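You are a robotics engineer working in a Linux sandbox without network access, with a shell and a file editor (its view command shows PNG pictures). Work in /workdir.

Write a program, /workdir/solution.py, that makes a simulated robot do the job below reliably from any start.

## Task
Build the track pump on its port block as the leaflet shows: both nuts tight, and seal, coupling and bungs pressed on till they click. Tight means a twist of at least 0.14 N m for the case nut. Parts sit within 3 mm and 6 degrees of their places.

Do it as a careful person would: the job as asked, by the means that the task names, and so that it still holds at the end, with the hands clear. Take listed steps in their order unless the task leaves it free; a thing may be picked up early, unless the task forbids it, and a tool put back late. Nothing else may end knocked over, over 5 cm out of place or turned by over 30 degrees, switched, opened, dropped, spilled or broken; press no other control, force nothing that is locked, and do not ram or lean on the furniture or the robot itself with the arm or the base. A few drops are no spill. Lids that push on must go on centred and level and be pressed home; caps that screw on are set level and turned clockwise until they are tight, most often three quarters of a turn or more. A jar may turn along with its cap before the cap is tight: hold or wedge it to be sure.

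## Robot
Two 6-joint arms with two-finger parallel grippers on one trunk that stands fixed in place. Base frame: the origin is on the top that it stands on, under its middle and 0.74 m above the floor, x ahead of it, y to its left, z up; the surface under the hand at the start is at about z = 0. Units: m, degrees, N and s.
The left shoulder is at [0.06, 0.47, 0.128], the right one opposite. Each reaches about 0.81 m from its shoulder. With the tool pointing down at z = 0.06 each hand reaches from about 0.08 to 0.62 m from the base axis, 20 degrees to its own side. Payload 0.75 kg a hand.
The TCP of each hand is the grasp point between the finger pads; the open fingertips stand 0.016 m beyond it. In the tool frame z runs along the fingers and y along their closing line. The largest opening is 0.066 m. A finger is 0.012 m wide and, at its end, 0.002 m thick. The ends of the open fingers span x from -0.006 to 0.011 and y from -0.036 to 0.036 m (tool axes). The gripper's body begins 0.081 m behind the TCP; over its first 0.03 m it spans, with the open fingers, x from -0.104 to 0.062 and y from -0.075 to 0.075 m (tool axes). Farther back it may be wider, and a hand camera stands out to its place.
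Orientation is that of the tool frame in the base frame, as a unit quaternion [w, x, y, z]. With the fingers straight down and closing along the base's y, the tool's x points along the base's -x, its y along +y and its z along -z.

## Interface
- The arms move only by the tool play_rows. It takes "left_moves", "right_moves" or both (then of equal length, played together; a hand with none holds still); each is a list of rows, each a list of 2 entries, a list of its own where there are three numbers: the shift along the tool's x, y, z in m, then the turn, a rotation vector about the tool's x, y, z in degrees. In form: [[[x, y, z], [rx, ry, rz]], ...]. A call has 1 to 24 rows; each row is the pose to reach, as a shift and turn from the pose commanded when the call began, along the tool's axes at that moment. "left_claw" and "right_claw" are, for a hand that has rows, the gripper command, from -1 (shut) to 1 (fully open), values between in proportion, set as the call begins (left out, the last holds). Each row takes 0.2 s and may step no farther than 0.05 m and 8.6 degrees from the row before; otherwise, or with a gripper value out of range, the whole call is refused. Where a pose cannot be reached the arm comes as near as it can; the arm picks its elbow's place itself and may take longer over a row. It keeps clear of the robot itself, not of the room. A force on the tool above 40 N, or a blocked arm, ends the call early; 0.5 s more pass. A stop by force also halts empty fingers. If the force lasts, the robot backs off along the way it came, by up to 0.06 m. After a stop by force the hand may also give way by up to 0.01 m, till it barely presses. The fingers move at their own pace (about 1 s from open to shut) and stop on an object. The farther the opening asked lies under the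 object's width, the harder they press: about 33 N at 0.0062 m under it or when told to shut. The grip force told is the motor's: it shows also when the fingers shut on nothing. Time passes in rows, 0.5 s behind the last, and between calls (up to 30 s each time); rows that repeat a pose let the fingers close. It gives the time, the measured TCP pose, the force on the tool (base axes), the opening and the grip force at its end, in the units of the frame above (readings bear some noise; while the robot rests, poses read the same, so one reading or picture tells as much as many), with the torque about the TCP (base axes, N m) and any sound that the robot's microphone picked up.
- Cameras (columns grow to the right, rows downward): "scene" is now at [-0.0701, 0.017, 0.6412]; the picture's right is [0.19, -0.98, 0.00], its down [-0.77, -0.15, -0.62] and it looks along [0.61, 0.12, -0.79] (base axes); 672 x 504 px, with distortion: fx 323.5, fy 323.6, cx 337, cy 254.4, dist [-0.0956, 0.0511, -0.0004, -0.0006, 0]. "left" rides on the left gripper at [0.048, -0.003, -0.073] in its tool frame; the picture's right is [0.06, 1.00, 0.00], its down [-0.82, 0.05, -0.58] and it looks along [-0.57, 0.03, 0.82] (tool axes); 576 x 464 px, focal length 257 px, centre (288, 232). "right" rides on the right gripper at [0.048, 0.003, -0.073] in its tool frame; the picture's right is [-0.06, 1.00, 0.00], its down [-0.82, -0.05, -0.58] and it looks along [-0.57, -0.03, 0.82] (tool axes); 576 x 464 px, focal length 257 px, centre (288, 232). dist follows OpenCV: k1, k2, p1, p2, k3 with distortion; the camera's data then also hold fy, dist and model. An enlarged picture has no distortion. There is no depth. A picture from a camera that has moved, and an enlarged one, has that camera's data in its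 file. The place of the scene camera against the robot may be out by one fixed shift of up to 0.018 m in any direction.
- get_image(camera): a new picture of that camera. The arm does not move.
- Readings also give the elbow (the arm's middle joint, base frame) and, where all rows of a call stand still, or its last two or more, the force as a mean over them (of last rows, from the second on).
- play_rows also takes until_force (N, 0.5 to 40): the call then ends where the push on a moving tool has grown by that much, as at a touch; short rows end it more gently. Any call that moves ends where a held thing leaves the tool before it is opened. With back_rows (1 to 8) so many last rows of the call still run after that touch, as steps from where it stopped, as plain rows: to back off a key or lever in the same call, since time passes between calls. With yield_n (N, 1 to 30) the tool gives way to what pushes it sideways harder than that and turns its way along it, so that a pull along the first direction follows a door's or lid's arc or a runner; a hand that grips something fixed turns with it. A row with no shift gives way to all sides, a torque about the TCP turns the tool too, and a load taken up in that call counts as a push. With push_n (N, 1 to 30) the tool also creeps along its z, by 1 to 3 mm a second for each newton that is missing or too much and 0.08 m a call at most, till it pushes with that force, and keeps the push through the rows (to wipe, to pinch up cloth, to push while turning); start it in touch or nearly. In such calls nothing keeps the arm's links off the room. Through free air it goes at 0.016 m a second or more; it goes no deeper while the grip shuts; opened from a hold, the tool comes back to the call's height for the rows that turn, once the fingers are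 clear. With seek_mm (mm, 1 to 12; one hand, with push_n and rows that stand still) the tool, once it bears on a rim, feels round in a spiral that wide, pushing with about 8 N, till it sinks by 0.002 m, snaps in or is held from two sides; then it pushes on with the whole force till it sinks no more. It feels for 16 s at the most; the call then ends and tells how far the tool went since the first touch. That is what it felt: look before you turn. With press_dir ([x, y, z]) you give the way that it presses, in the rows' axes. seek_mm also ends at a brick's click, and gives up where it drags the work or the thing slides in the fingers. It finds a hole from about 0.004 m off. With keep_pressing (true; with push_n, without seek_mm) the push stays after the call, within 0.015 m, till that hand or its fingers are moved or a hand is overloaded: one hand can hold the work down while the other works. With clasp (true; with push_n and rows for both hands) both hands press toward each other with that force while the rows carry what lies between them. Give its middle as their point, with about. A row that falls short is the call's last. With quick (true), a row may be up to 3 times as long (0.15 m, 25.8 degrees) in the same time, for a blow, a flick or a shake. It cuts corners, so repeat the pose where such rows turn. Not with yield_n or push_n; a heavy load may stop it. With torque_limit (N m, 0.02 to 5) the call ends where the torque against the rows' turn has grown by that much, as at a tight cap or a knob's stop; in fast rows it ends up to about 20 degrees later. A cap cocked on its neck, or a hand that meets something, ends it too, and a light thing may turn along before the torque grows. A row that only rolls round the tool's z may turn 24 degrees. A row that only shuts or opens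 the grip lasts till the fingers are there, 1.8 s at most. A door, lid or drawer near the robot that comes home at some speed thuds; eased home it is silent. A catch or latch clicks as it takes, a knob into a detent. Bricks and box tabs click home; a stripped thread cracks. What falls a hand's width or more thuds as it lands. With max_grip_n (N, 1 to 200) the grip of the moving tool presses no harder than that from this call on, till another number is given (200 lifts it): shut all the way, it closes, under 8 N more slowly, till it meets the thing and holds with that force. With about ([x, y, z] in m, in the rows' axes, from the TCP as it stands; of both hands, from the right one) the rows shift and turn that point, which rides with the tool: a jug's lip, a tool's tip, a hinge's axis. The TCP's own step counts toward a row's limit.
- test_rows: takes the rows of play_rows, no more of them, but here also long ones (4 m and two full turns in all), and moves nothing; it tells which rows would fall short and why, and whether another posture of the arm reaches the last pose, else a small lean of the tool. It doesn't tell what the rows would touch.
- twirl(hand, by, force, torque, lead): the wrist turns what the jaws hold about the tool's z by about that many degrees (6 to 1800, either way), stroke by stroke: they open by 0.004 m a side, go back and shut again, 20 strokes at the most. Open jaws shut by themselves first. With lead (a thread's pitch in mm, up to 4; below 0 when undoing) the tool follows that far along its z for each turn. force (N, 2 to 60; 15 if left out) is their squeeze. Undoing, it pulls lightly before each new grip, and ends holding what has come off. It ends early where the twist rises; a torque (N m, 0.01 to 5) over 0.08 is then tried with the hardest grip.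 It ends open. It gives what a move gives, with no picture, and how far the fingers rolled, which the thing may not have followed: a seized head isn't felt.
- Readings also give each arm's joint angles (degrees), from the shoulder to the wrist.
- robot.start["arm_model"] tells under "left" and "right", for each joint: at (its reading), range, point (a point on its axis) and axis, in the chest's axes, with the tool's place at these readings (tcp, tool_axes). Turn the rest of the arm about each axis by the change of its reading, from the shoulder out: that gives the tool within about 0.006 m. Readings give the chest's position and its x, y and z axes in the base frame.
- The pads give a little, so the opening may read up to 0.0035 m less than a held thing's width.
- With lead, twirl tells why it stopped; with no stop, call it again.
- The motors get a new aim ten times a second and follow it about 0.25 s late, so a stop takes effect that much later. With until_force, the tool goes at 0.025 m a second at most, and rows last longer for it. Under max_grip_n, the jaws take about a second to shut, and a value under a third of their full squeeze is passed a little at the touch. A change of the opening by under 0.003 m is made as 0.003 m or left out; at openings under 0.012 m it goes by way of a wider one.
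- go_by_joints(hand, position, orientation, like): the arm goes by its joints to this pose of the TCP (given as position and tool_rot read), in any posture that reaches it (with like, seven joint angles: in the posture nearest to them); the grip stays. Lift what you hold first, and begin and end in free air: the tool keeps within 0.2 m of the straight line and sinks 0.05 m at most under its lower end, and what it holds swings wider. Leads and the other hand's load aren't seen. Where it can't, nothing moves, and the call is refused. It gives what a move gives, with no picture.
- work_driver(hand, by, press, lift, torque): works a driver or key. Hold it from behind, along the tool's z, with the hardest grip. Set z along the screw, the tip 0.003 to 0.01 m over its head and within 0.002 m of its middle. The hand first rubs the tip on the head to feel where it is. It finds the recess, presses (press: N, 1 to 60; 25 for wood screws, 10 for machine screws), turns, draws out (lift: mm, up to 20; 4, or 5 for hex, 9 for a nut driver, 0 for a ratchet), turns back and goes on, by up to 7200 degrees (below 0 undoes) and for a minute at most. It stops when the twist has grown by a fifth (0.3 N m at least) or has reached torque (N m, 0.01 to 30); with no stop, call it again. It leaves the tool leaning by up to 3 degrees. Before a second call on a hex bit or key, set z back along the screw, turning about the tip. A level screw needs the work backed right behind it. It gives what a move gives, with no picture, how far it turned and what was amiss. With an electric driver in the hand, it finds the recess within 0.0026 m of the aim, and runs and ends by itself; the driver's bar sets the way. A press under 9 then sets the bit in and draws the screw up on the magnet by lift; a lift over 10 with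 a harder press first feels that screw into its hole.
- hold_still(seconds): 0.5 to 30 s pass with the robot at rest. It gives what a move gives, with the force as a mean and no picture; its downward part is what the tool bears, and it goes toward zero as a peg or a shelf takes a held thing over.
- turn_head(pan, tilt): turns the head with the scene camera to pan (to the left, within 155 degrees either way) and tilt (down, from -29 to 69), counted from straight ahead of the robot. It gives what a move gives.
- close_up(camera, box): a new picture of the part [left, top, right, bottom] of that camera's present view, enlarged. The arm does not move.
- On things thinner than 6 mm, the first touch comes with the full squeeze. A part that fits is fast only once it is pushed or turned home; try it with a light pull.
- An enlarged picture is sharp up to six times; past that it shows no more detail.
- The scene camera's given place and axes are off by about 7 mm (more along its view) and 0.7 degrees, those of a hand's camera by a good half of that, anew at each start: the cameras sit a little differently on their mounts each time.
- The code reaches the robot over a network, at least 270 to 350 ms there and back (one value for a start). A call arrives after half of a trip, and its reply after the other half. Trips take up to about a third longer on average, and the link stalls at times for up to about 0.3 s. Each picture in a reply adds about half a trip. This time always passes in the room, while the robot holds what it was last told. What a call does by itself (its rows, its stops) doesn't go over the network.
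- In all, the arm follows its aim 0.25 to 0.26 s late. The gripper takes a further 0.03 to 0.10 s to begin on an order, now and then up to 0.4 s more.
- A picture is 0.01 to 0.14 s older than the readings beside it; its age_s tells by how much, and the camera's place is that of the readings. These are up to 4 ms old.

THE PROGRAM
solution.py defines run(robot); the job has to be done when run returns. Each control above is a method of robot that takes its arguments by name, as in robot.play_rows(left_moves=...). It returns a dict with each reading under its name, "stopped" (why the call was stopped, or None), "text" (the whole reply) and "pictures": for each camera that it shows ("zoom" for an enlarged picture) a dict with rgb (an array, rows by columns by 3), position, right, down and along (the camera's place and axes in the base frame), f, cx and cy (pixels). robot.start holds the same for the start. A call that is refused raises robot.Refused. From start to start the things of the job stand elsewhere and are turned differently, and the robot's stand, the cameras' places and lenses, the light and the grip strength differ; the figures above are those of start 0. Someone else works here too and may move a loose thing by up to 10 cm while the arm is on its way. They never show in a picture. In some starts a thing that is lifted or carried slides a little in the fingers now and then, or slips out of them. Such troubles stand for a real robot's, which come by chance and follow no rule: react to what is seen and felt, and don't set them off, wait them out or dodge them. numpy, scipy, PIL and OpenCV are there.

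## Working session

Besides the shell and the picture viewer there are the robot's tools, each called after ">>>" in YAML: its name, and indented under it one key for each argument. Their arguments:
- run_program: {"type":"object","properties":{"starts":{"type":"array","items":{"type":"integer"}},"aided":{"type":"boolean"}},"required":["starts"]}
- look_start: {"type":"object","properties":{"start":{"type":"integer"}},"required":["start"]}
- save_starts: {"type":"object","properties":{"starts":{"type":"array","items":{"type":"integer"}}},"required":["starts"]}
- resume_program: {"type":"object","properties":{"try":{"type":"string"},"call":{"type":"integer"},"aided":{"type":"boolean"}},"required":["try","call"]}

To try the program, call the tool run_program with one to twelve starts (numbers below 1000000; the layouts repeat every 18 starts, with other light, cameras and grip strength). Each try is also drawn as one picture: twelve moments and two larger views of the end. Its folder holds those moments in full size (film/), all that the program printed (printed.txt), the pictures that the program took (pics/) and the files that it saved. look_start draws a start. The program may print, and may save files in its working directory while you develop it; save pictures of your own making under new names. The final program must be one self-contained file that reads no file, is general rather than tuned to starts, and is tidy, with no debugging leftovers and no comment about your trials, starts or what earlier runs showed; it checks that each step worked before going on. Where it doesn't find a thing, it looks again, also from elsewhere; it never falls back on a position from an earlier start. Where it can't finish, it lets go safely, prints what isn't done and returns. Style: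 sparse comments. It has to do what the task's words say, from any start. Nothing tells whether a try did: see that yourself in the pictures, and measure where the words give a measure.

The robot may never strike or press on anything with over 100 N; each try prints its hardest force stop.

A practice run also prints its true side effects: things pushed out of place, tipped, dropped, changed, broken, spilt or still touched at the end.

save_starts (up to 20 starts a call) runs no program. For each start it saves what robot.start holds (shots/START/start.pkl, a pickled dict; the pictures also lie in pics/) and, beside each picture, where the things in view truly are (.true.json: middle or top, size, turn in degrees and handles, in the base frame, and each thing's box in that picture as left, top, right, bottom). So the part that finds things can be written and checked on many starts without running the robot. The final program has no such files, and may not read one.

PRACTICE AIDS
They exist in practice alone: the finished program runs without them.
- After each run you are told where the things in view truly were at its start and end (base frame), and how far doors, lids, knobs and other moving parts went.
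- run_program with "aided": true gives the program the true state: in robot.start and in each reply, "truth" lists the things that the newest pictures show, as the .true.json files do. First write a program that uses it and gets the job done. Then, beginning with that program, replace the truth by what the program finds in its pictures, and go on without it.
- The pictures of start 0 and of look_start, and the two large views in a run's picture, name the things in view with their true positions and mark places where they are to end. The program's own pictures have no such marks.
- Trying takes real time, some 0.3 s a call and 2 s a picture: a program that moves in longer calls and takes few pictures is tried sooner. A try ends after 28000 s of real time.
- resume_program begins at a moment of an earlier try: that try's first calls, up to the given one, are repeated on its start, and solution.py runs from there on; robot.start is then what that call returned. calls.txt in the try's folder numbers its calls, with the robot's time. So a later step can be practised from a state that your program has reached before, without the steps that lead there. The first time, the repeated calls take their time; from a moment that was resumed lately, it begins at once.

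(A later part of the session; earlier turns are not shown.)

```bash
cd /workdir && ls && wc -l src/*.py && cat src/a_kin.py src/f_arm.py
```

```text
exp
pics
runs
shots
solution.py
src
start0
tmp
tools
  152 src/a_kin.py
  155 src/b_solids.py
  136 src/c_shapes.py
  154 src/d_vision.py
   64 src/e_calibration.py
  225 src/f_arm.py
   68 src/g_room.py
  185 src/h_finding.py
  134 src/i_hands.py
  218 src/j_workplace.py
  218 src/k_pump.py
   11 src/z_run.py
 1720 total
"""Builds the seven-piston track pump on its port block.

Lengths are in millimetres and angles in degrees, except at the robot's interface.
"""
import collections
import functools
import itertools

import cv2
import numpy as np
from scipy.optimize import least_squares
from scipy.spatial import ConvexHull
from scipy.spatial.transform import Rotation


# ---------------------------------------------------------------- poses

UP = np.array([0.0, 0.0, 1.0])
DOWN = np.diag([-1.0, 1.0, -1.0])


def norm(v):
    return float(np.linalg.norm(v))


def unit(v):
    return np.asarray(v, float) / max(norm(v), 1e-12)


def wrap(angle, period=360.0):
    return (angle + period / 2) % period - period / 2


def bearing(v):
    return float(np.degrees(np.arctan2(v[1], v[0])))


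def angle_between(a, b):
    return float(np.degrees(np.arccos(np.clip(unit(a) @ unit(b), -1, 1))))


def rot_y(angle):
    c, s = np.cos(np.radians(angle)), np.sin(np.radians(angle))
    return np.array([[c, 0, s], [0, 1.0, 0], [-s, 0, c]])


def rot_z(angle):
    c, s = np.cos(np.radians(angle)), np.sin(np.radians(angle))
    return np.array([[c, -s, 0], [s, c, 0], [0, 0, 1.0]])


def rot(vector):
    return cv2.Rodrigues(np.radians(np.asarray(vector, float)))[0]


def rot_vector(R):
    return Rotation.from_matrix(R).as_rotvec(degrees=True)


def rot_onto(a, b):
    axis = np.cross(a, b)
    if norm(axis) < 1e-9:
        axis = np.cross(a, [0.6, 0.8, 0.01])
    return rot(unit(axis) * angle_between(a, b))


def pose(p=(0, 0, 0), R=None):
    T = np.eye(4)
    T[:3, 3] = p
    if R is not None:
        T[:3, :3] = R
    return T


def inverse(T):
    return pose(-T[:3, :3].T @ T[:3, 3], T[:3, :3].T)


def apply(T, points):
    return np.asarray(points, float) @ T[:3, :3].T + T[:3, 3]


def shifted(T, shift):
    return pose(T[:3, 3] + shift, T[:3, :3])


def raised(T, height):
    return shifted(T, UP * height)


def twist_pose(x):
    return pose(x[3:], rot(x[:3]))


def small_twist(T):
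    turn = np.array([T[2, 1] - T[1, 2], T[0, 2] - T[2, 0], T[1, 0] - T[0, 1]]) / 2
    return np.r_[np.degrees(turn), T[:3, 3]]


def blend(A, B, share):
    turn = rot_vector(B[:3, :3] @ A[:3, :3].T)
    return pose(A[:3, 3] + (B[:3, 3] - A[:3, 3]) * share, rot(turn * share) @ A[:3, :3])


def tilt_of(T):
    return angle_between(T[:3, 2], UP)


# ---------------------------------------------------------------- arm kinematics

SIDES = ("left", "right")
SHOULDER = {"left": np.array([60.0, 470.0, 128.0]), "right": np.array([60.0, -470.0, 128.0])}
JOINT_SIGN = {"left": np.array([-1.0, 1, 1, -1, 1, -1]), "right": np.ones(6)}
UPPER_ARM, FOREARM, HAND = np.array([59.5, 0.0, 300.0]), 300.0, 199.7
CAMERA_MOUNT = {
    "left": pose([47.6, -2.9, -73.6], rot([-28.10, -26.45, 83.63])),
    "right": pose([47.8, 2.7, -72.0], rot([-26.90, -28.53, 90.20])),
}


def forward(side, q):
    R = rot_z(q[0]) @ rot_y(q[1])
    elbow = SHOULDER[side] + R @ UPPER_ARM
    R = R @ rot_y(q[2])
    wrist = elbow + R[:, 2] * FOREARM
    R = R @ rot_z(q[3]) @ rot_y(q[4]) @ rot_z(q[5])
    return pose(wrist + R[:, 2] * HAND, R)


def solve_joints(side, T):
    w = T[:3, 3] - T[:3, 2] * HAND - SHOULDER[side]
    upper = norm(UPPER_ARM)
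    cos_bend = (w @ w - upper ** 2 - FOREARM ** 2) / (2 * upper * FOREARM)
    if abs(cos_bend) > 1:
        return None
    bend, offset = np.arccos(cos_bend), np.arctan2(UPPER_ARM[0], UPPER_ARM[2])
    lift = np.arctan2(np.hypot(w[0], w[1]), w[2]) - np.arctan2(FOREARM * np.sin(bend), upper + FOREARM * cos_bend)
    waist, shoulder, elbow = bearing(w), np.degrees(lift - offset), np.degrees(bend + offset)
    M = (rot_z(waist) @ rot_y(shoulder + elbow)).T @ T[:3, :3]
    wrist = np.degrees([np.arctan2(M[1, 2], M[0, 2]), np.arccos(np.clip(M[2, 2], -1, 1)), np.arctan2(M[2, 1], -M[2, 0])])
    return np.r_[waist, shoulder, elbow, wrist]


def jacobian(side, q):
    """Rows: shift of the TCP, then turn of the tool, in base axes; columns: one degree of each joint."""
    T = forward(side, q)
    columns = []
    for step in np.eye(6) * 0.01:
        moved = forward(side, q + step)
        turn = small_twist(pose(R=moved[:3, :3] @ T[:3, :3].T))[:3]
        columns.append(np.r_[moved[:3, 3] - T[:3, 3], turn] / 0.01)
    return np.array(columns).T


# ---------------------------------------------------------------- moving an arm

class Trouble(Exception):
    """A step did not work out."""


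FULL_OPENING = 66.0
JOINT_LOW = np.array([-170.0, -75, 19, -165, 8, -168])
JOINT_HIGH = np.array([170.0, 66, 168, 165, 121, 168])
SWAYING = np.array([True, False, False, True, False, True])
JOINT_STIFFNESS = np.radians([43.0, 265, 227, 10, 37, 10])


def joint_margin(joints):
    return -90.0 if joints is None else float(np.minimum(joints - JOINT_LOW, JOINT_HIGH - joints).min())


def sag(joints):
    return np.array([0, 0.75 + np.sin(np.radians(joints[1] + 11.2)), 0.42, 0, 0, 0])


def friction(joints):
    return np.array([0.13, 0.5 + 0.55 * abs(np.sin(np.radians(joints[1] + 11.2))), 0.52, 0.25, 0.2, 0.18])


class Camera:
    def __init__(self, robot, name):
        picture = robot.start["pictures"][name]
        self.robot, self.name = robot, name
        self.size = np.array(picture["rgb"].shape[1::-1])
        self.focal, self.centre = picture["f"], np.array([picture["cx"], picture["cy"]])
        self.bend = picture.get("dist", [0, 0])

    def pixels(self, camera_pose, points):
        local = apply(inverse(camera_pose), points)
        flat = local[:, :2] / np.maximum(local[:, 2:], 1.0)
        r2 = np.minimum((flat ** 2).sum(1, keepdims=True), 2.0)
        return flat * (1 + self.bend[0] * r2 + self.bend[1] * r2 ** 2) * self.focal + self.centre

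    def whole(self):
        return View(self.robot.get_image(camera=self.name)["pictures"][self.name])

    def zoom(self, middle, half):
        middle = np.clip(middle, half, self.size - half)
        area = [int(round(v)) for v in (*(middle - half), *(middle + half))]
        return View(self.robot.close_up(camera=self.name, box=area)["pictures"]["zoom"])

    def enlarged(self, camera_pose, points, border):
        pixels = np.clip(self.pixels(camera_pose, points), 0, self.size)
        low, high = pixels.min(0) - border, pixels.max(0) + border
        return self.zoom((low + high) / 2, self.size / 2 * np.clip(((high - low) / self.size).max(), 1 / 6, 0.98))

    def tiles(self, camera_pose, area, times):
        """A wide picture, then enlarged ones that cover an area of the table."""
        pixels = np.clip(self.pixels(camera_pose, grid(*[np.linspace(*ends, 9) for ends in area], [0])), 0, self.size)
        half = self.size / 2 / times
        middles = [np.linspace(low + h, high - h, int((high - low) / h / 2.01) + 1)
                   for low, high, h in zip(pixels.min(0), pixels.max(0), half)]
        return [self.zoom(self.size / 2, self.size * 0.49)] + [self.zoom(middle, half * 1.06) for middle in grid(*middles)]


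class Arm:
    """Poses are true ones; joints are as the motors read them; the aim is what the motors are told."""

    def __init__(self, robot, side):
        self.robot, self.side = robot, side
        self.camera, self.calibration = Camera(robot, side), Calibration(side)
        self.trims, self.bias, self.load, self.clicked = np.zeros((2, 6)), np.zeros(6), 0.0, False
        self.read(robot.start)
        self.aim = self.joints - sag(self.joints)

    def read(self, reply):
        w, x, y, z = reply[self.side + "_tool_rot"]
        told = pose(np.array(reply[self.side + "_position"]) * 1000, Rotation.from_quat([x, y, z, w]).as_matrix())
        self.joints = solve_joints(self.side, told)
        if self.joints is None:
            self.joints = np.array(reply[self.side + "_joint angles"])[[0, 1, 3, 4, 5, 6]] * JOINT_SIGN[self.side]
        self.opening = reply[self.side + "_width"] * 1000
        self.twist = reply[self.side + "_moment"][2]
        self.clicked |= any(sound in str(reply.get("heard")) for sound in ("snap", "click"))
        self.stopped = reply.get("stopped") or ("out of reach" if "out of reach" in reply.get("text", "") else None)

    @property
    def tool(self):
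        return self.calibration.tool(self.joints)

    def look(self, points=None, border=10):
        if points is None:
            return self.placed(self.camera.whole())
        return self.placed(self.camera.enlarged(self.calibration.camera(self.joints), points, border))

    def scan(self, area):
        return [self.placed(view) for view in self.camera.tiles(self.calibration.camera(self.joints), area, 2)]

    def placed(self, view):
        view.joints = solve_joints(self.side, view.told @ inverse(CAMERA_MOUNT[self.side]))
        view.joints = self.joints if view.joints is None else view.joints
        view.pose = self.calibration.camera(view.joints)
        view.blockers = fingers_at(self.calibration.tool(view.joints), self.opening)
        return view

    def play(self, aims, opening=None, **options):
        """Returns False if the robot did not go through all rows."""
        if opening is not None:
            options[self.side + "_claw"] = float(np.clip(opening / FULL_OPENING * 2 - 1, -1, 1))
        for first in range(0, len(aims), 24):
            back = inverse(forward(self.side, self.aim))
            steps = [back @ forward(self.side, aim) for aim in aims[first:first + 24]]
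            options[self.side + "_moves"] = [[(T[:3, 3] / 1000).tolist(), rot_vector(T[:3, :3]).tolist()] for T in steps]
            self.read(self.robot.play_rows(**options))
            self.aim = aims[first:first + 24][-1]
            if self.stopped:
                self.aim = self.joints
                return False
        return True

    def rows_between(self, start, end, pace):
        """Joint positions from start to end, at most pace apart at the TCP."""
        for count in itertools.count(1):
            path = np.linspace(start, end, count + 1)
            poses = [forward(self.side, joints) for joints in path]
            steps = [inverse(a) @ b for a, b in zip(poses, poses[1:])]
            if all(norm(T[:3, 3]) <= pace and np.trace(T[:3, :3]) > 2.98 for T in steps):
                return list(path[1:])

    def motion(self, joints, point):
        """The shift of a point of the tool for one degree of each joint."""
        J = jacobian(self.side, joints + self.calibration.offsets)
        return J[:3] + np.radians(np.cross(J[3:].T, self.calibration.tool(joints)[:3, :3] @ point).T)

    def lead(self, joints, step, force=np.zeros(3), point=np.zeros(3)):
        """How far the aim must lie from joints that arrive by this step and exert this force."""
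        way = np.clip(step / 0.15, -1, 1)
        lead = way * friction(joints) - sag(joints) + (self.trims[0] * (1 + way) + self.trims[1] * (1 - way)) / 2
        if self.load or force.any():
            lead += np.degrees(self.motion(joints, point).T @ (force + UP * self.load)) / 1000 / JOINT_STIFFNESS
        return lead + self.bias * (1 - np.abs(way))

    def follow(self, waypoints, pace=30.0, hold=0, learning=0.3, **options):
        aims, path = [self.aim], [self.joints]
        for joints in waypoints:
            near = len(path) > 1 and np.abs(joints - path[-1]).max() < 3
            step = (joints - path[-2 if near else -1])
            step = np.where((np.abs(step) < 0.4) & SWAYING, 0, step)
            aims += self.rows_between(aims[-1], joints + self.lead(joints, step), pace)
            path.append(joints)
        done = self.play(aims[1:] + aims[-1:] * hold, **options)
        if done:
            miss = np.clip(path[-1] - self.joints, -1, 1)
            self.trims += learning * miss * [step > 0.5, step < -0.5]
            self.bias = np.clip(self.bias + learning * miss, -0.25, 0.25) * SWAYING * (step == 0)
        return done

    def joints_for(self, tool):
        joints = self.calibration.joints(tool)
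        if joint_margin(joints) < -5:
            raise Trouble("the %s arm cannot reach there" % self.side)
        return joints

    def line_to(self, tool, point, pace):
        """Joint positions along a straight line; the shoulder sticks in small moves, so elbow and wrist make them."""
        count = int(norm(tool[:3, 3] - self.tool[:3, 3]) / pace) + 1
        path = [self.joints_for(blend(self.tool, tool, k / count)) for k in range(1, count + 1)]
        if max(abs(joints[1] - self.joints[1]) for joints in path) < 0.5:
            motion = self.motion(path[-1], point)
            elbow, wrist = np.clip(np.linalg.lstsq(motion[:, [2, 4]], -motion[:, 1], rcond=None)[0], -3, 3)
            path = [joints + np.array([0, 1, elbow, 0, wrist, 0]) * (self.joints[1] - joints[1]) for joints in path]
        return path

    def slide(self, tool, point=np.zeros(3), pace=8.0, hold=1, learning=0.0, **options):
        return self.follow(self.line_to(tool, point, pace), 45, hold, learning, **options)

    def miss(self, tool, point):
        return apply(self.tool, point) - apply(tool, point)

    def settle(self, tool, point, tolerance=0.8, tries=3):
        """Comes down onto a pose in sweeps, since the joints stick in small steps."""
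        for attempt in range(tries):
            self.slide(raised(tool, 11), point, 6, int(attempt == 0), 0.6 * (attempt == 0))
            self.slide(tool, point, 5, 1, 0.6)
            miss = self.miss(tool, point)
            if norm(miss[:2]) < tolerance * (1 + 0.3 * attempt) and abs(miss[2]) < 2:
                break

    def press(self, tool, point, force, pace=5.0):
        """Goes straight down toward a pose, and bears with about this force on what stops a point of the tool there."""
        step = (self.joints_for(tool) - self.joints_for(raised(tool, 8))) * ~SWAYING
        path = self.line_to(tool, point, pace)
        aim = path[-1] + self.lead(path[-1], step, -UP * force, point)
        start = self.aim - self.joints
        aims = [self.aim]
        for k, joints in enumerate(path):
            share = min((k + 1) / min(len(path), 2), 1)
            aims += self.rows_between(aims[-1], joints + start * (1 - share) + (aim - path[-1]) * share, 7)
        return self.play(aims[1:] + aims[-1:])

    def lower(self, tool, point, most, to_click=False, stride=6.0):
        """Goes down to a pose, pushing harder wherever it sticks; returns the height that is left."""
        force, left = 0, self.miss(tool, point)[2]
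        while force <= most and not self.stopped and (not self.clicked if to_click else left > 1):
            self.press(raised(tool, max(left - stride, -1.5)), point, force)
            way, left = left - self.miss(tool, point)[2], self.miss(tool, point)[2]
            force, stride = force + 4 * (way < 3), 14.0 if way > 0.75 * stride else 6.0
        return left

    def ease_off(self):
        self.press(self.tool, np.zeros(3), 0)

    def roll(self, by, **options):
        """Turns the last joint alone, while the others rest."""
        rest = self.joints - sag(self.joints) + self.trims.mean(0)
        return self.play([rest + np.eye(6)[5] * turn for turn in np.linspace(0, by, int(abs(by) / 23) + 2)], **options)

    def set_opening(self, opening, rows=3, **options):
        self.play([self.aim] * rows, opening, **options)

    def take_up(self, joints):
        """Moves to joint positions in a way that makes the motors' aim known exactly."""
        T = forward(self.side, joints)
        x, y, z, w = Rotation.from_matrix(T[:3, :3]).as_quat()
        self.read(self.robot.go_by_joints(hand=self.side, position=(T[:3, 3] / 1000).tolist(),
                                          orientation=[float(v) for v in (w, x, y, z)]))
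        self.aim = joints
```

```bash
cd /workdir && cat src/g_room.py src/i_hands.py
```

```text
# ---------------------------------------------------------------- keeping clear

POST = Shape("camera post", [drum(56, 0, 20), Solid(spokes(12) * 44, spokes(12) * 30 + [-140, 0, 560])])
ARM_FOOT = Shape("arm foot", [drum(112, 0, 25), drum(62, 0, 150), box((-200, 0), (-55, 55), (0, 75))])


def hand_points(tool, opening):
    return np.vstack([apply(tool, PALM.skin)] + [apply(f.pose, f.shape.skin) for f in fingers_at(tool, opening)])


def clearance(points, obstacles, limit):
    low, high = points.min(0) - limit, points.max(0) + limit
    near = [thing for thing in obstacles if np.all(thing.place - thing.shape.extent < high)
            and np.all(thing.place + thing.shape.extent > low)]
    return min([limit] + [thing.gap(points, limit) for thing in near])


def link_clearance(arm, joints, obstacles):
    q = joints + arm.calibration.offsets
    elbow = SHOULDER[arm.side] + rot_z(q[0]) @ rot_y(q[1]) @ UPPER_ARM
    wrist = apply(arm.calibration.tool(joints), [0, 0, -HAND])
    spine = np.vstack([np.linspace(SHOULDER[arm.side], elbow, 12)[5:], np.linspace(elbow, wrist, 16)])
    return min(clearance(spine, obstacles, 80.0), spine[:, 2].min()) - 40


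def route(arm, goal, obstacles, opening, load=None):
    """Joint positions that lead over everything to the goal; load is the held thing, placed in the tool's frame."""
    points = hand_points(np.eye(4), opening)[::3]
    if load is not None:
        points = np.vstack([points, apply(load.pose, load.shape.skin[::2])])

    def room_at(joints):
        moved = apply(arm.calibration.tool(joints), points)
        return min(clearance(moved, obstacles, 25.0), moved[:, 2].min(), link_clearance(arm, joints, obstacles))

    def over(joints, height):
        tool = arm.calibration.tool(joints)
        rise = max(height - apply(tool, points)[:, 2].min(), 0)
        inward = unit((SHOULDER[arm.side] - tool[:3, 3]) * [1, 1, 0])
        steps = []
        for share in (0.33, 0.67, 1.0):
            place = tool[:3, 3] + UP * rise * share
            options = (arm.calibration.joints(pose(place + inward * max(k - 10, 0) * 10, rot(np.cross(UP, inward) * min(k, 10) * 3)
                                                   @ tool[:3, :3])) for k in range(50))
            steps.append(next((q for q in options if joint_margin(q) > min(10, joint_margin(joints) - 1)), joints))
        return steps

    ends = [(end, arm.calibration.tool(end)[:3, 3], room_at(end)) for end in (arm.joints, goal)]
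    best, best_room = None, -np.inf
    for height in (0, 70, 105, 140, 175, 215, 260):
        waypoints = [arm.joints] + over(arm.joints, height) + over(goal, height)[::-1] + [goal]
        waypoints = [b for a, b in zip([np.inf] + waypoints, waypoints) if np.abs(b - a).max() > 1e-3]
        spare = np.inf
        for joints in (q for a, b in zip(waypoints, waypoints[1:]) for q in arm.rows_between(a, b, 20.0)):
            place = arm.calibration.tool(joints)[:3, 3]
            wanted = min([18.0] + [room - 2 + 0.15 * norm(place - end) for _, end, room in ends])
            spare = min(spare, room_at(joints) - wanted)
            if spare < best_room:
                break
        if spare > best_room:
            best, best_room = waypoints[1:] or [goal], spare
        if spare >= 0:
            break
    if best_room < -8:
        raise Trouble("no free way for the %s arm" % arm.side)
    return best


# ---------------------------------------------------------------- grasps

FINGERTIP = np.array([2.3, 0.0, 16.0])
# For each part: its width in the fingers, how far below its top the fingertips reach, and its weight in newtons.
GRIPS = {PLATE: (58, 4, 0), BARREL: (58, 20, 5), PISTON: (12, 10, 0), SHAFT: (15, 20, 2), BEARING: (56, 9, 2),
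         CASE: (42, 16, 4), NUT: (13, 5, 0), SEAL: (30, 5, 0), COUPLING: (34, 22, 0), BUNG: (24, 11, 0)}
LEANS = (0, 5, 10, -10, 15, 20, -20, 25, 30, -30, 40, -40, 50)


def hand_turn(azimuth, lean):
    return rot_z(azimuth) @ rot_y(-lean) @ DOWN


def lowest_tip(tool):
    """The point of the shut fingers' ends that touches a level face first."""
    return FINGERTIP - [np.clip(tool[2, 0] * 100, -5, 5), 0, 0]


def grasp(part, azimuth, lean):
    """The tool's pose in the frame of the part that it holds."""
    depth = GRIPS[part.shape][1]
    pad = min(depth, 10) / 2
    height = part.shape.height - depth + pad * np.cos(np.radians(lean)) + 5 * abs(np.sin(np.radians(lean)))
    grip = pose(UP * height, hand_turn(azimuth, lean)) @ pose(UP * pad - FINGERTIP * [part.shape is not NUT, 1, 1])
    tool = part.pose @ grip
    return inverse(part.pose) @ raised(tool, max(0, part.corners[:, 2].min() + 1 - apply(tool, lowest_tip(tool))[2]))


def posture_cost(arm, tool, rise):
    joints, lifted = arm.calibration.joints(tool), arm.calibration.joints(raised(tool, rise))
    margin = min(joint_margin(joints), joint_margin(lifted))
    if margin < 0:
        return np.inf
    return 0.5 * max(0, 12 - margin) + 0.25 * max(0, 50 - lifted[2]) + (abs(joints[5]) + abs(joints[3])) / 60


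def crowding(arm, tool, opening, obstacles):
    points = hand_points(tool, opening)
    room = min(clearance(points, obstacles, 8.0), link_clearance(arm, arm.calibration.joints(tool), obstacles),
               points[:, 2].min() + 7)
    return 1.5 * (8 - room) + 6 * max(0, 2 - room)


Plan = collections.namedtuple("Plan", "cost part arm grip opening goal", defaults=[None] * 5)


def plan_grasp(part, goal, rise, arms, leans, obstacles, keyed=False, best=Plan(np.inf)):
    """The best arm and grasp that suit both the part's place and its goal, which it may reach turned unless keyed."""
    width = GRIPS[part.shape][0]
    azimuths = range(30, 360, 60) if part.shape is NUT else range(0, 360, 15)

    @functools.cache
    def crowding_at_goal(arm, azimuth, lean, turned):
        return crowding(arm, goal @ pose(R=rot_z(turned - azimuth)) @ grasp(part, azimuth, lean), width + 4, obstacles)

    for lean, arm in itertools.product(leans, arms):
        base = abs(lean) / 4 + norm(part.place - SHOULDER[arm.side]) / 400
        if base >= best.cost:
            continue
        grips = {azimuth: grasp(part, azimuth, lean) for azimuth in azimuths}
        starts = sorted((base + posture_cost(arm, part.pose @ grip, 25), azimuth) for azimuth, grip in grips.items()
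                        if abs((part.pose @ grip)[2, 1]) < 0.15)
        if not starts:
            continue
        first = starts[0][1]
        ends = sorted((posture_cost(arm, goal @ pose(R=rot_z(turned - first)) @ grips[first], rise), turned)
                      for turned in range(0, 360, 15))
        for cost, azimuth in starts:
            if cost + ends[0][0] >= best.cost:
                break
            cost, opening = min((cost + crowding(arm, part.pose @ grips[azimuth], opening, obstacles) + (14 - gap) / 2, opening)
                                for gap in (14, 7) for opening in [min(width + gap, FULL_OPENING)])
            for more, turned in ends:
                if cost + more < best.cost and not (keyed and abs(wrap(turned - azimuth, part.shape.period)) > 1):
                    total = cost + more + crowding_at_goal(arm, first, lean, turned)
                    if total < best.cost:
                        best = Plan(total, part, arm, grips[azimuth], opening, goal @ pose(R=rot_z(turned - azimuth)))
    return best


def at_height(T, z):
    return raised(T, z - T[2, 3])


class Hold:
    """A part in the fingers; grip is its pose in the tool's frame."""

    def __init__(self, arm, part):
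        grip = inverse(arm.tool) @ part.pose
        self.arm, self.shape, self.opening = arm, part.shape, arm.opening
        self.grip = pose(grip[:3, 3] * [1, 0, 1], rot_onto(grip[:3, 2], grip[:3, 2] * [1, 0, 1]) @ grip[:3, :3])

    @property
    def thing(self):
        return Thing(self.shape, self.arm.tool @ self.grip)

    @property
    def lost(self):
        return not -3.5 < self.arm.opening - GRIPS[self.shape][0] < 2.5

    def check(self):
        if self.lost:
            raise Trouble("the %s is not in the fingers" % self.shape.name)

    def tool_for(self, T):
        return T @ inverse(self.grip)

    def look(self):
        """Measures how the part sits in the fingers."""
        view = self.arm.look(self.thing.corners, 14)
        tool = self.arm.calibration.tool(view.joints)
        start, frame = tool @ self.grip, tool @ pose(FINGERTIP - UP * 4)
        spread, scale = [0.2, 3, 0.5, 2, 0.5, 2], view.pixels_per_mm(frame[:3, 3])
        fit = Fit(view, self.shape, start, frame, spread, 0.3 * scale)
        for turn, shift, step in ((6, 3, 0.5), (21, 8, 1.0)):
            if fit.support < 0.7:
                starts = [twisted(start, frame, np.r_[0, angle, 0, 0, 0, 0]) for angle in span(turn, turn / 7 + 1)]
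                twists = grid([0], [0], [0], span(shift, step), span(1, step), span(shift * 1.3, step * 1.5))
                found, _ = search(view, self.shape, starts, frame, twists, step)
                other = Fit(view, self.shape, found, frame, spread, 1.2 * step * scale)
                fit = other if other.support > fit.support + 0.08 * step else fit
        self.grip = inverse(tool) @ fit.pose
        return fit

    def settle(self, T):
        self.arm.settle(self.tool_for(T), self.grip[:3, 3])
        self.check()

    def lower(self, T, most, to_click=False, stride=6.0):
        left = self.arm.lower(self.tool_for(T), self.grip[:3, 3], most, to_click, stride)
        self.check()
        return left
```

```bash
cd /workdir && cat src/j_workplace.py
```

```text
# ---------------------------------------------------------------- the workplace

PARTS = [CASE, BARREL, PLATE, SHAFT, BEARING, COUPLING, BUNG, BUNG, SEAL] + [PISTON] * 7 + [NUT] * 2
# Views of the block for calibration: lean, sway, roll, distance.
BLOCK_VIEWS = [(10, 0, 0, 290), (25, 15, -50, 290), (15, -15, -100, 290), (30, 0, -140, 300), (45, -10, -20, 380),
               (20, 15, 60, 280), (25, -15, 110, 290), (10, 0, 150, 280), (5, 10, 20, 250)]
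# Views of the table from a hand: the turn toward the other arm, and the distance from the shoulder.
TABLE_VIEWS = [(45, 420), (15, 420), (75, 420), (60, 230), (0, 230)]


class Workplace:
    """What is known about the table, and the handling of things on it."""

    def __init__(self, robot):
        self.robot, self.scene = robot, Camera(robot, "scene")
        self.arms = [Arm(robot, side) for side in SIDES]
        self.fixed = [Thing(POST, pose())] + [Thing(ARM_FOOT, pose(SHOULDER[side] * [1, 1, 0])) for side in SIDES]
        self.loose, self.wanted = [], collections.Counter(PARTS)
        self.block, self.studs, self.scene_pose, self.hold = None, [], None, None

    def obstacles(self, *left_out):
        return [thing for thing in self.fixed + self.loose if thing not in left_out]

    def travel(self, arm, tool):
        load = Thing(self.hold.shape, self.hold.grip) if self.hold and self.hold.arm is arm else None
        if not arm.follow(route(arm, arm.joints_for(tool), self.obstacles(), arm.opening, load)):
            raise Trouble("the %s arm was stopped on its way: %s" % (arm.side, arm.stopped))

    def rest_pose(self, arm):
        return pose(SHOULDER[arm.side] + [290, 0, 150], DOWN)

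    def park(self, *arms):
        for arm in arms:
            if norm(arm.miss(self.rest_pose(arm), np.zeros(3))) > 40:
                self.travel(arm, self.rest_pose(arm))

    def make_way_for(self, arm):
        self.park(*[other for other in self.arms if other is not arm])

    def prepare(self):
        for arm in self.arms:
            arm.take_up(arm.joints_for(self.rest_pose(arm)))
        self.robot.turn_head(pan=0, tilt=58)
        views = self.find_block()
        finder = Finder(views, TABLE, self.fixed)
        for stance in FIXTURES:
            self.fixed += finder.fixture(stance)
        self.take_stock(finder)
        for arm in self.arms:
            self.calibrate(arm)
            self.feel_fingertips(arm)
            self.park(arm)
        self.search_from_hands()

    def find_block(self):
        """Finds the block, which then tells where the scene camera truly is."""
        for _ in range(3):
            views = self.scene.tiles(self.scene.whole().pose, TABLE, 4)
            finder = Finder(views, TABLE, self.fixed)
            fits = [sight_block(finder.view, T, 3) for _, T in finder.candidates(BLOCK_STANCE, 3)]
            fit = max(fits, key=lambda fit: fit.support, default=None)
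            if fit and fit.support > 0.5:
                self.block = Thing(BLOCK, pose(fit.pose[:3, 3] * [1, 1, 0], rot_z(bearing(fit.pose[:3, 0]))))
                self.studs = [Thing(STUD_END, self.block.pose @ pose(stud + UP * (STUD_TOP - 7))) for stud in STUDS]
                self.fixed += [self.block] + self.studs
                self.scene_pose = self.block.pose @ inverse(fit.pose) @ views[0].pose
                for view in views:
                    view.pose = self.scene_pose
                return views
        raise Trouble("the port block is not in sight")

    def missing(self):
        return self.wanted - collections.Counter(part.shape for part in self.loose)

    def take_stock(self, finder):
        for shape, count in self.missing().items():
            self.loose += finder.parts(shape, count)
        for part in self.loose:
            if part.shape is SHAFT and tilt_of(part.pose) < 10 and all(thing.shape is not SHAFT_STAND for thing in self.fixed):
                self.fixed.append(Thing(SHAFT_STAND, pose(part.place * [1, 1, 0])))

    def search_from_hands(self):
        for (turn, distance), arm in itertools.product(TABLE_VIEWS, self.arms):
            if not self.missing():
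                break
            azimuth = -turn * np.sign(SHOULDER[arm.side][1])
            self.make_way_for(arm)
            arm.set_opening(FULL_OPENING, 1)
            self.travel(arm, pose(SHOULDER[arm.side] + rot_z(azimuth) @ [distance, 0, 130], hand_turn(azimuth, 0)))
            middle = (SHOULDER[arm.side] + rot_z(azimuth) @ [distance + 110, 0, 0])[:2, None]
            area = middle + [-300, 300]
            self.take_stock(Finder(arm.scan(area), area, self.obstacles()))

    def survey(self):
        """Finds the loose parts anew."""
        self.park(*self.arms)
        views = self.scene.tiles(self.scene_pose, TABLE, 4)
        for view in views:
            view.pose = self.scene_pose
        self.loose = []
        self.take_stock(Finder(views, TABLE, self.fixed))
        self.search_from_hands()

    def calibrate(self, arm):
        middle = apply(self.block.pose, UP * BLOCK_TOP)
        azimuth = bearing(middle - SHOULDER[arm.side])
        for lean, sway, roll, distance in BLOCK_VIEWS:
            for more in range(0, 35, 5):
                R = rot_z(azimuth) @ rot_y(-lean - more) @ rot([sway, 0, 0]) @ rot_z(roll) @ DOWN
                tool = pose(middle - R @ (np.array([-0.25, 0, 0.968]) * distance + arm.calibration.mount[:3, 3]), R)
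                if posture_cost(arm, tool, 5) < 8 and clearance(hand_points(tool, FULL_OPENING), self.obstacles(), 30) > 28:
                    self.travel(arm, tool)
                    view = arm.look()
                    fit = sight_block(view, self.block.pose, 8 if len(arm.calibration.sightings) < 2 else 2.5)
                    if fit.support > 0.6 and fit.count > 150:
                        arm.calibration.add(view, fit, self.block.pose)
                    break
        if len(arm.calibration.sightings) < 4:
            raise Trouble("the %s hand's camera did not find the block" % arm.side)

    def tool_at(self, arm, spot, opening):
        """The most upright free pose in which the fingertips touch a spot."""
        tools = [pose(spot, hand_turn(azimuth, lean)) for lean in range(0, 50, 5) for azimuth in range(0, 360, 15)]
        tools = [tool @ pose(-lowest_tip(tool)) for tool in tools]
        costs = [posture_cost(arm, tool, 30) + tilt_of(tool @ pose(R=DOWN)) / 2 for tool in tools]
        for k in np.argsort(costs):
            if costs[k] < np.inf and crowding(arm, raised(tools[k], 10), opening, self.obstacles()) < 4:
                return tools[k]
        raise Trouble("the %s hand has no room there" % arm.side)

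    def feel_fingertips(self, arm):
        """Touches the block once, to learn how far the fingertips reach beyond the camera."""
        spot = apply(self.block.pose, [-56, 0, BLOCK_TOP])
        tool = self.tool_at(arm, spot, 12)
        arm.set_opening(12)
        self.travel(arm, raised(tool, 12))
        arm.press(raised(tool, -2), FINGERTIP, 3)
        arm.calibration.add_touch(arm.joints, lowest_tip(arm.tool), spot[2])
        arm.slide(raised(tool, 15))

    def locate(self, arm, thing, doubt, height_doubt=1.5):
        """Fits a thing that is known within so many millimetres in a close picture from the hand."""
        view = arm.look(thing.corners, 6 + doubt * 1.5)
        view.blockers += [other for other in self.obstacles(thing) if norm(other.place - thing.place) < 160
                          and other.corners[:, 2].max() > thing.place[2] + 1]
        view.blockers += [self.hold.thing] if self.hold else []
        frame, free = pose(thing.top), thing.shape.period > 0 or tilt_of(thing.pose) > 45
        starts = [twisted(thing.pose, frame, np.r_[0, 0, turn, 0, 0, 0]) for turn in span(12 * free, 3)]
        found, _ = search(view, thing.shape, starts, frame, grid([0], [0], [0], span(doubt, 0.7), span(doubt, 0.7), [0]), 0.7)
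        spread = [0.2, 0.2, 10 if free else 0.01, 5, 5, height_doubt]
        return Fit(view, thing.shape, found, frame, spread, 1.2 * view.pixels_per_mm(thing.top))

    def pick(self, plan):
        part, arm = plan.part, plan.arm
        _, depth, weight = GRIPS[part.shape]
        self.make_way_for(arm)
        arm.set_opening(plan.opening, 2)
        self.travel(arm, next(raised(part.pose @ plan.grip, rise) for rise in range(depth + 28, 20, -1)
                              if rise <= 25 or joint_margin(arm.calibration.joints(raised(part.pose @ plan.grip, rise))) > 2))
        fit = self.locate(arm, part, 10)
        if fit.support < 0.4:
            raise Trouble("the %s is not where it was" % part.shape.name)
        part.pose = fit.pose
        tool = part.pose @ plan.grip
        arm.settle(raised(tool, max(depth + 3, 8)), FINGERTIP, 1.3, 2)
        arm.slide(tool, FINGERTIP, 5)
        arm.set_opening(0, 6)
        self.hold = Hold(arm, part)
        self.hold.check()
        self.loose.remove(part)
        arm.load = weight
        arm.slide(raised(arm.tool, 45 if part.shape is SHAFT else 25))
        self.hold.check()
        self.hold.look()
        return self.hold

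    def release(self):
        arm, (width, depth, _) = self.hold.arm, GRIPS[self.hold.shape]
        tool, arm.load, self.hold = arm.tool, 0, None
        arm.ease_off()
        arm.set_opening(min(width + 7, FULL_OPENING), 4)
        arm.slide(raised(tool, depth + 8))

    def set_down(self, goal):
        hold = self.hold
        self.travel(hold.arm, hold.tool_for(raised(goal, 25)))
        hold.check()
        hold.look()
        hold.settle(raised(goal, 6))
        hold.arm.press(hold.tool_for(raised(goal, -2.5)), hold.grip[:3, 3], 0, 3.0)
        hold.check()
        self.loose.append(Thing(hold.shape, goal))
        self.release()

    def free_places(self, part, arms):
        """Places on the table with room all round, the handiest for the arms first."""
        places = grid(range(150, 480, 25), range(-330, 340, 25), [0])
        obstacles = self.obstacles(part)

        def cost(place):
            room = clearance(place + grid([0], [0], [3, 20]), obstacles, 120.0) - part.shape.radius
            distances = [norm((place - SHOULDER[arm.side])[:2]) for arm in arms]
            return 3 * max(0, 70 - room) + sum(max(0, far - 480, 330 - far) for far in distances) + norm(place - part.place) / 20

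        return [pose(place) for place in sorted(places, key=cost)]

    def hand_on(self, part, arms):
        """Stands a part up at a place where one of these arms takes it well."""
        best = Plan(np.inf)
        for arm in self.arms:
            for goal in self.free_places(part, {arm, arms[0]})[:2]:
                best = plan_grasp(part, goal, 25, [arm], LEANS + (-50, 60, -60, 70), self.obstacles(part), best=best)
        if best.cost > 60:
            raise Trouble("no hand can take the %s" % part.shape.name)
        self.pick(best)
        self.set_down(best.goal)
```

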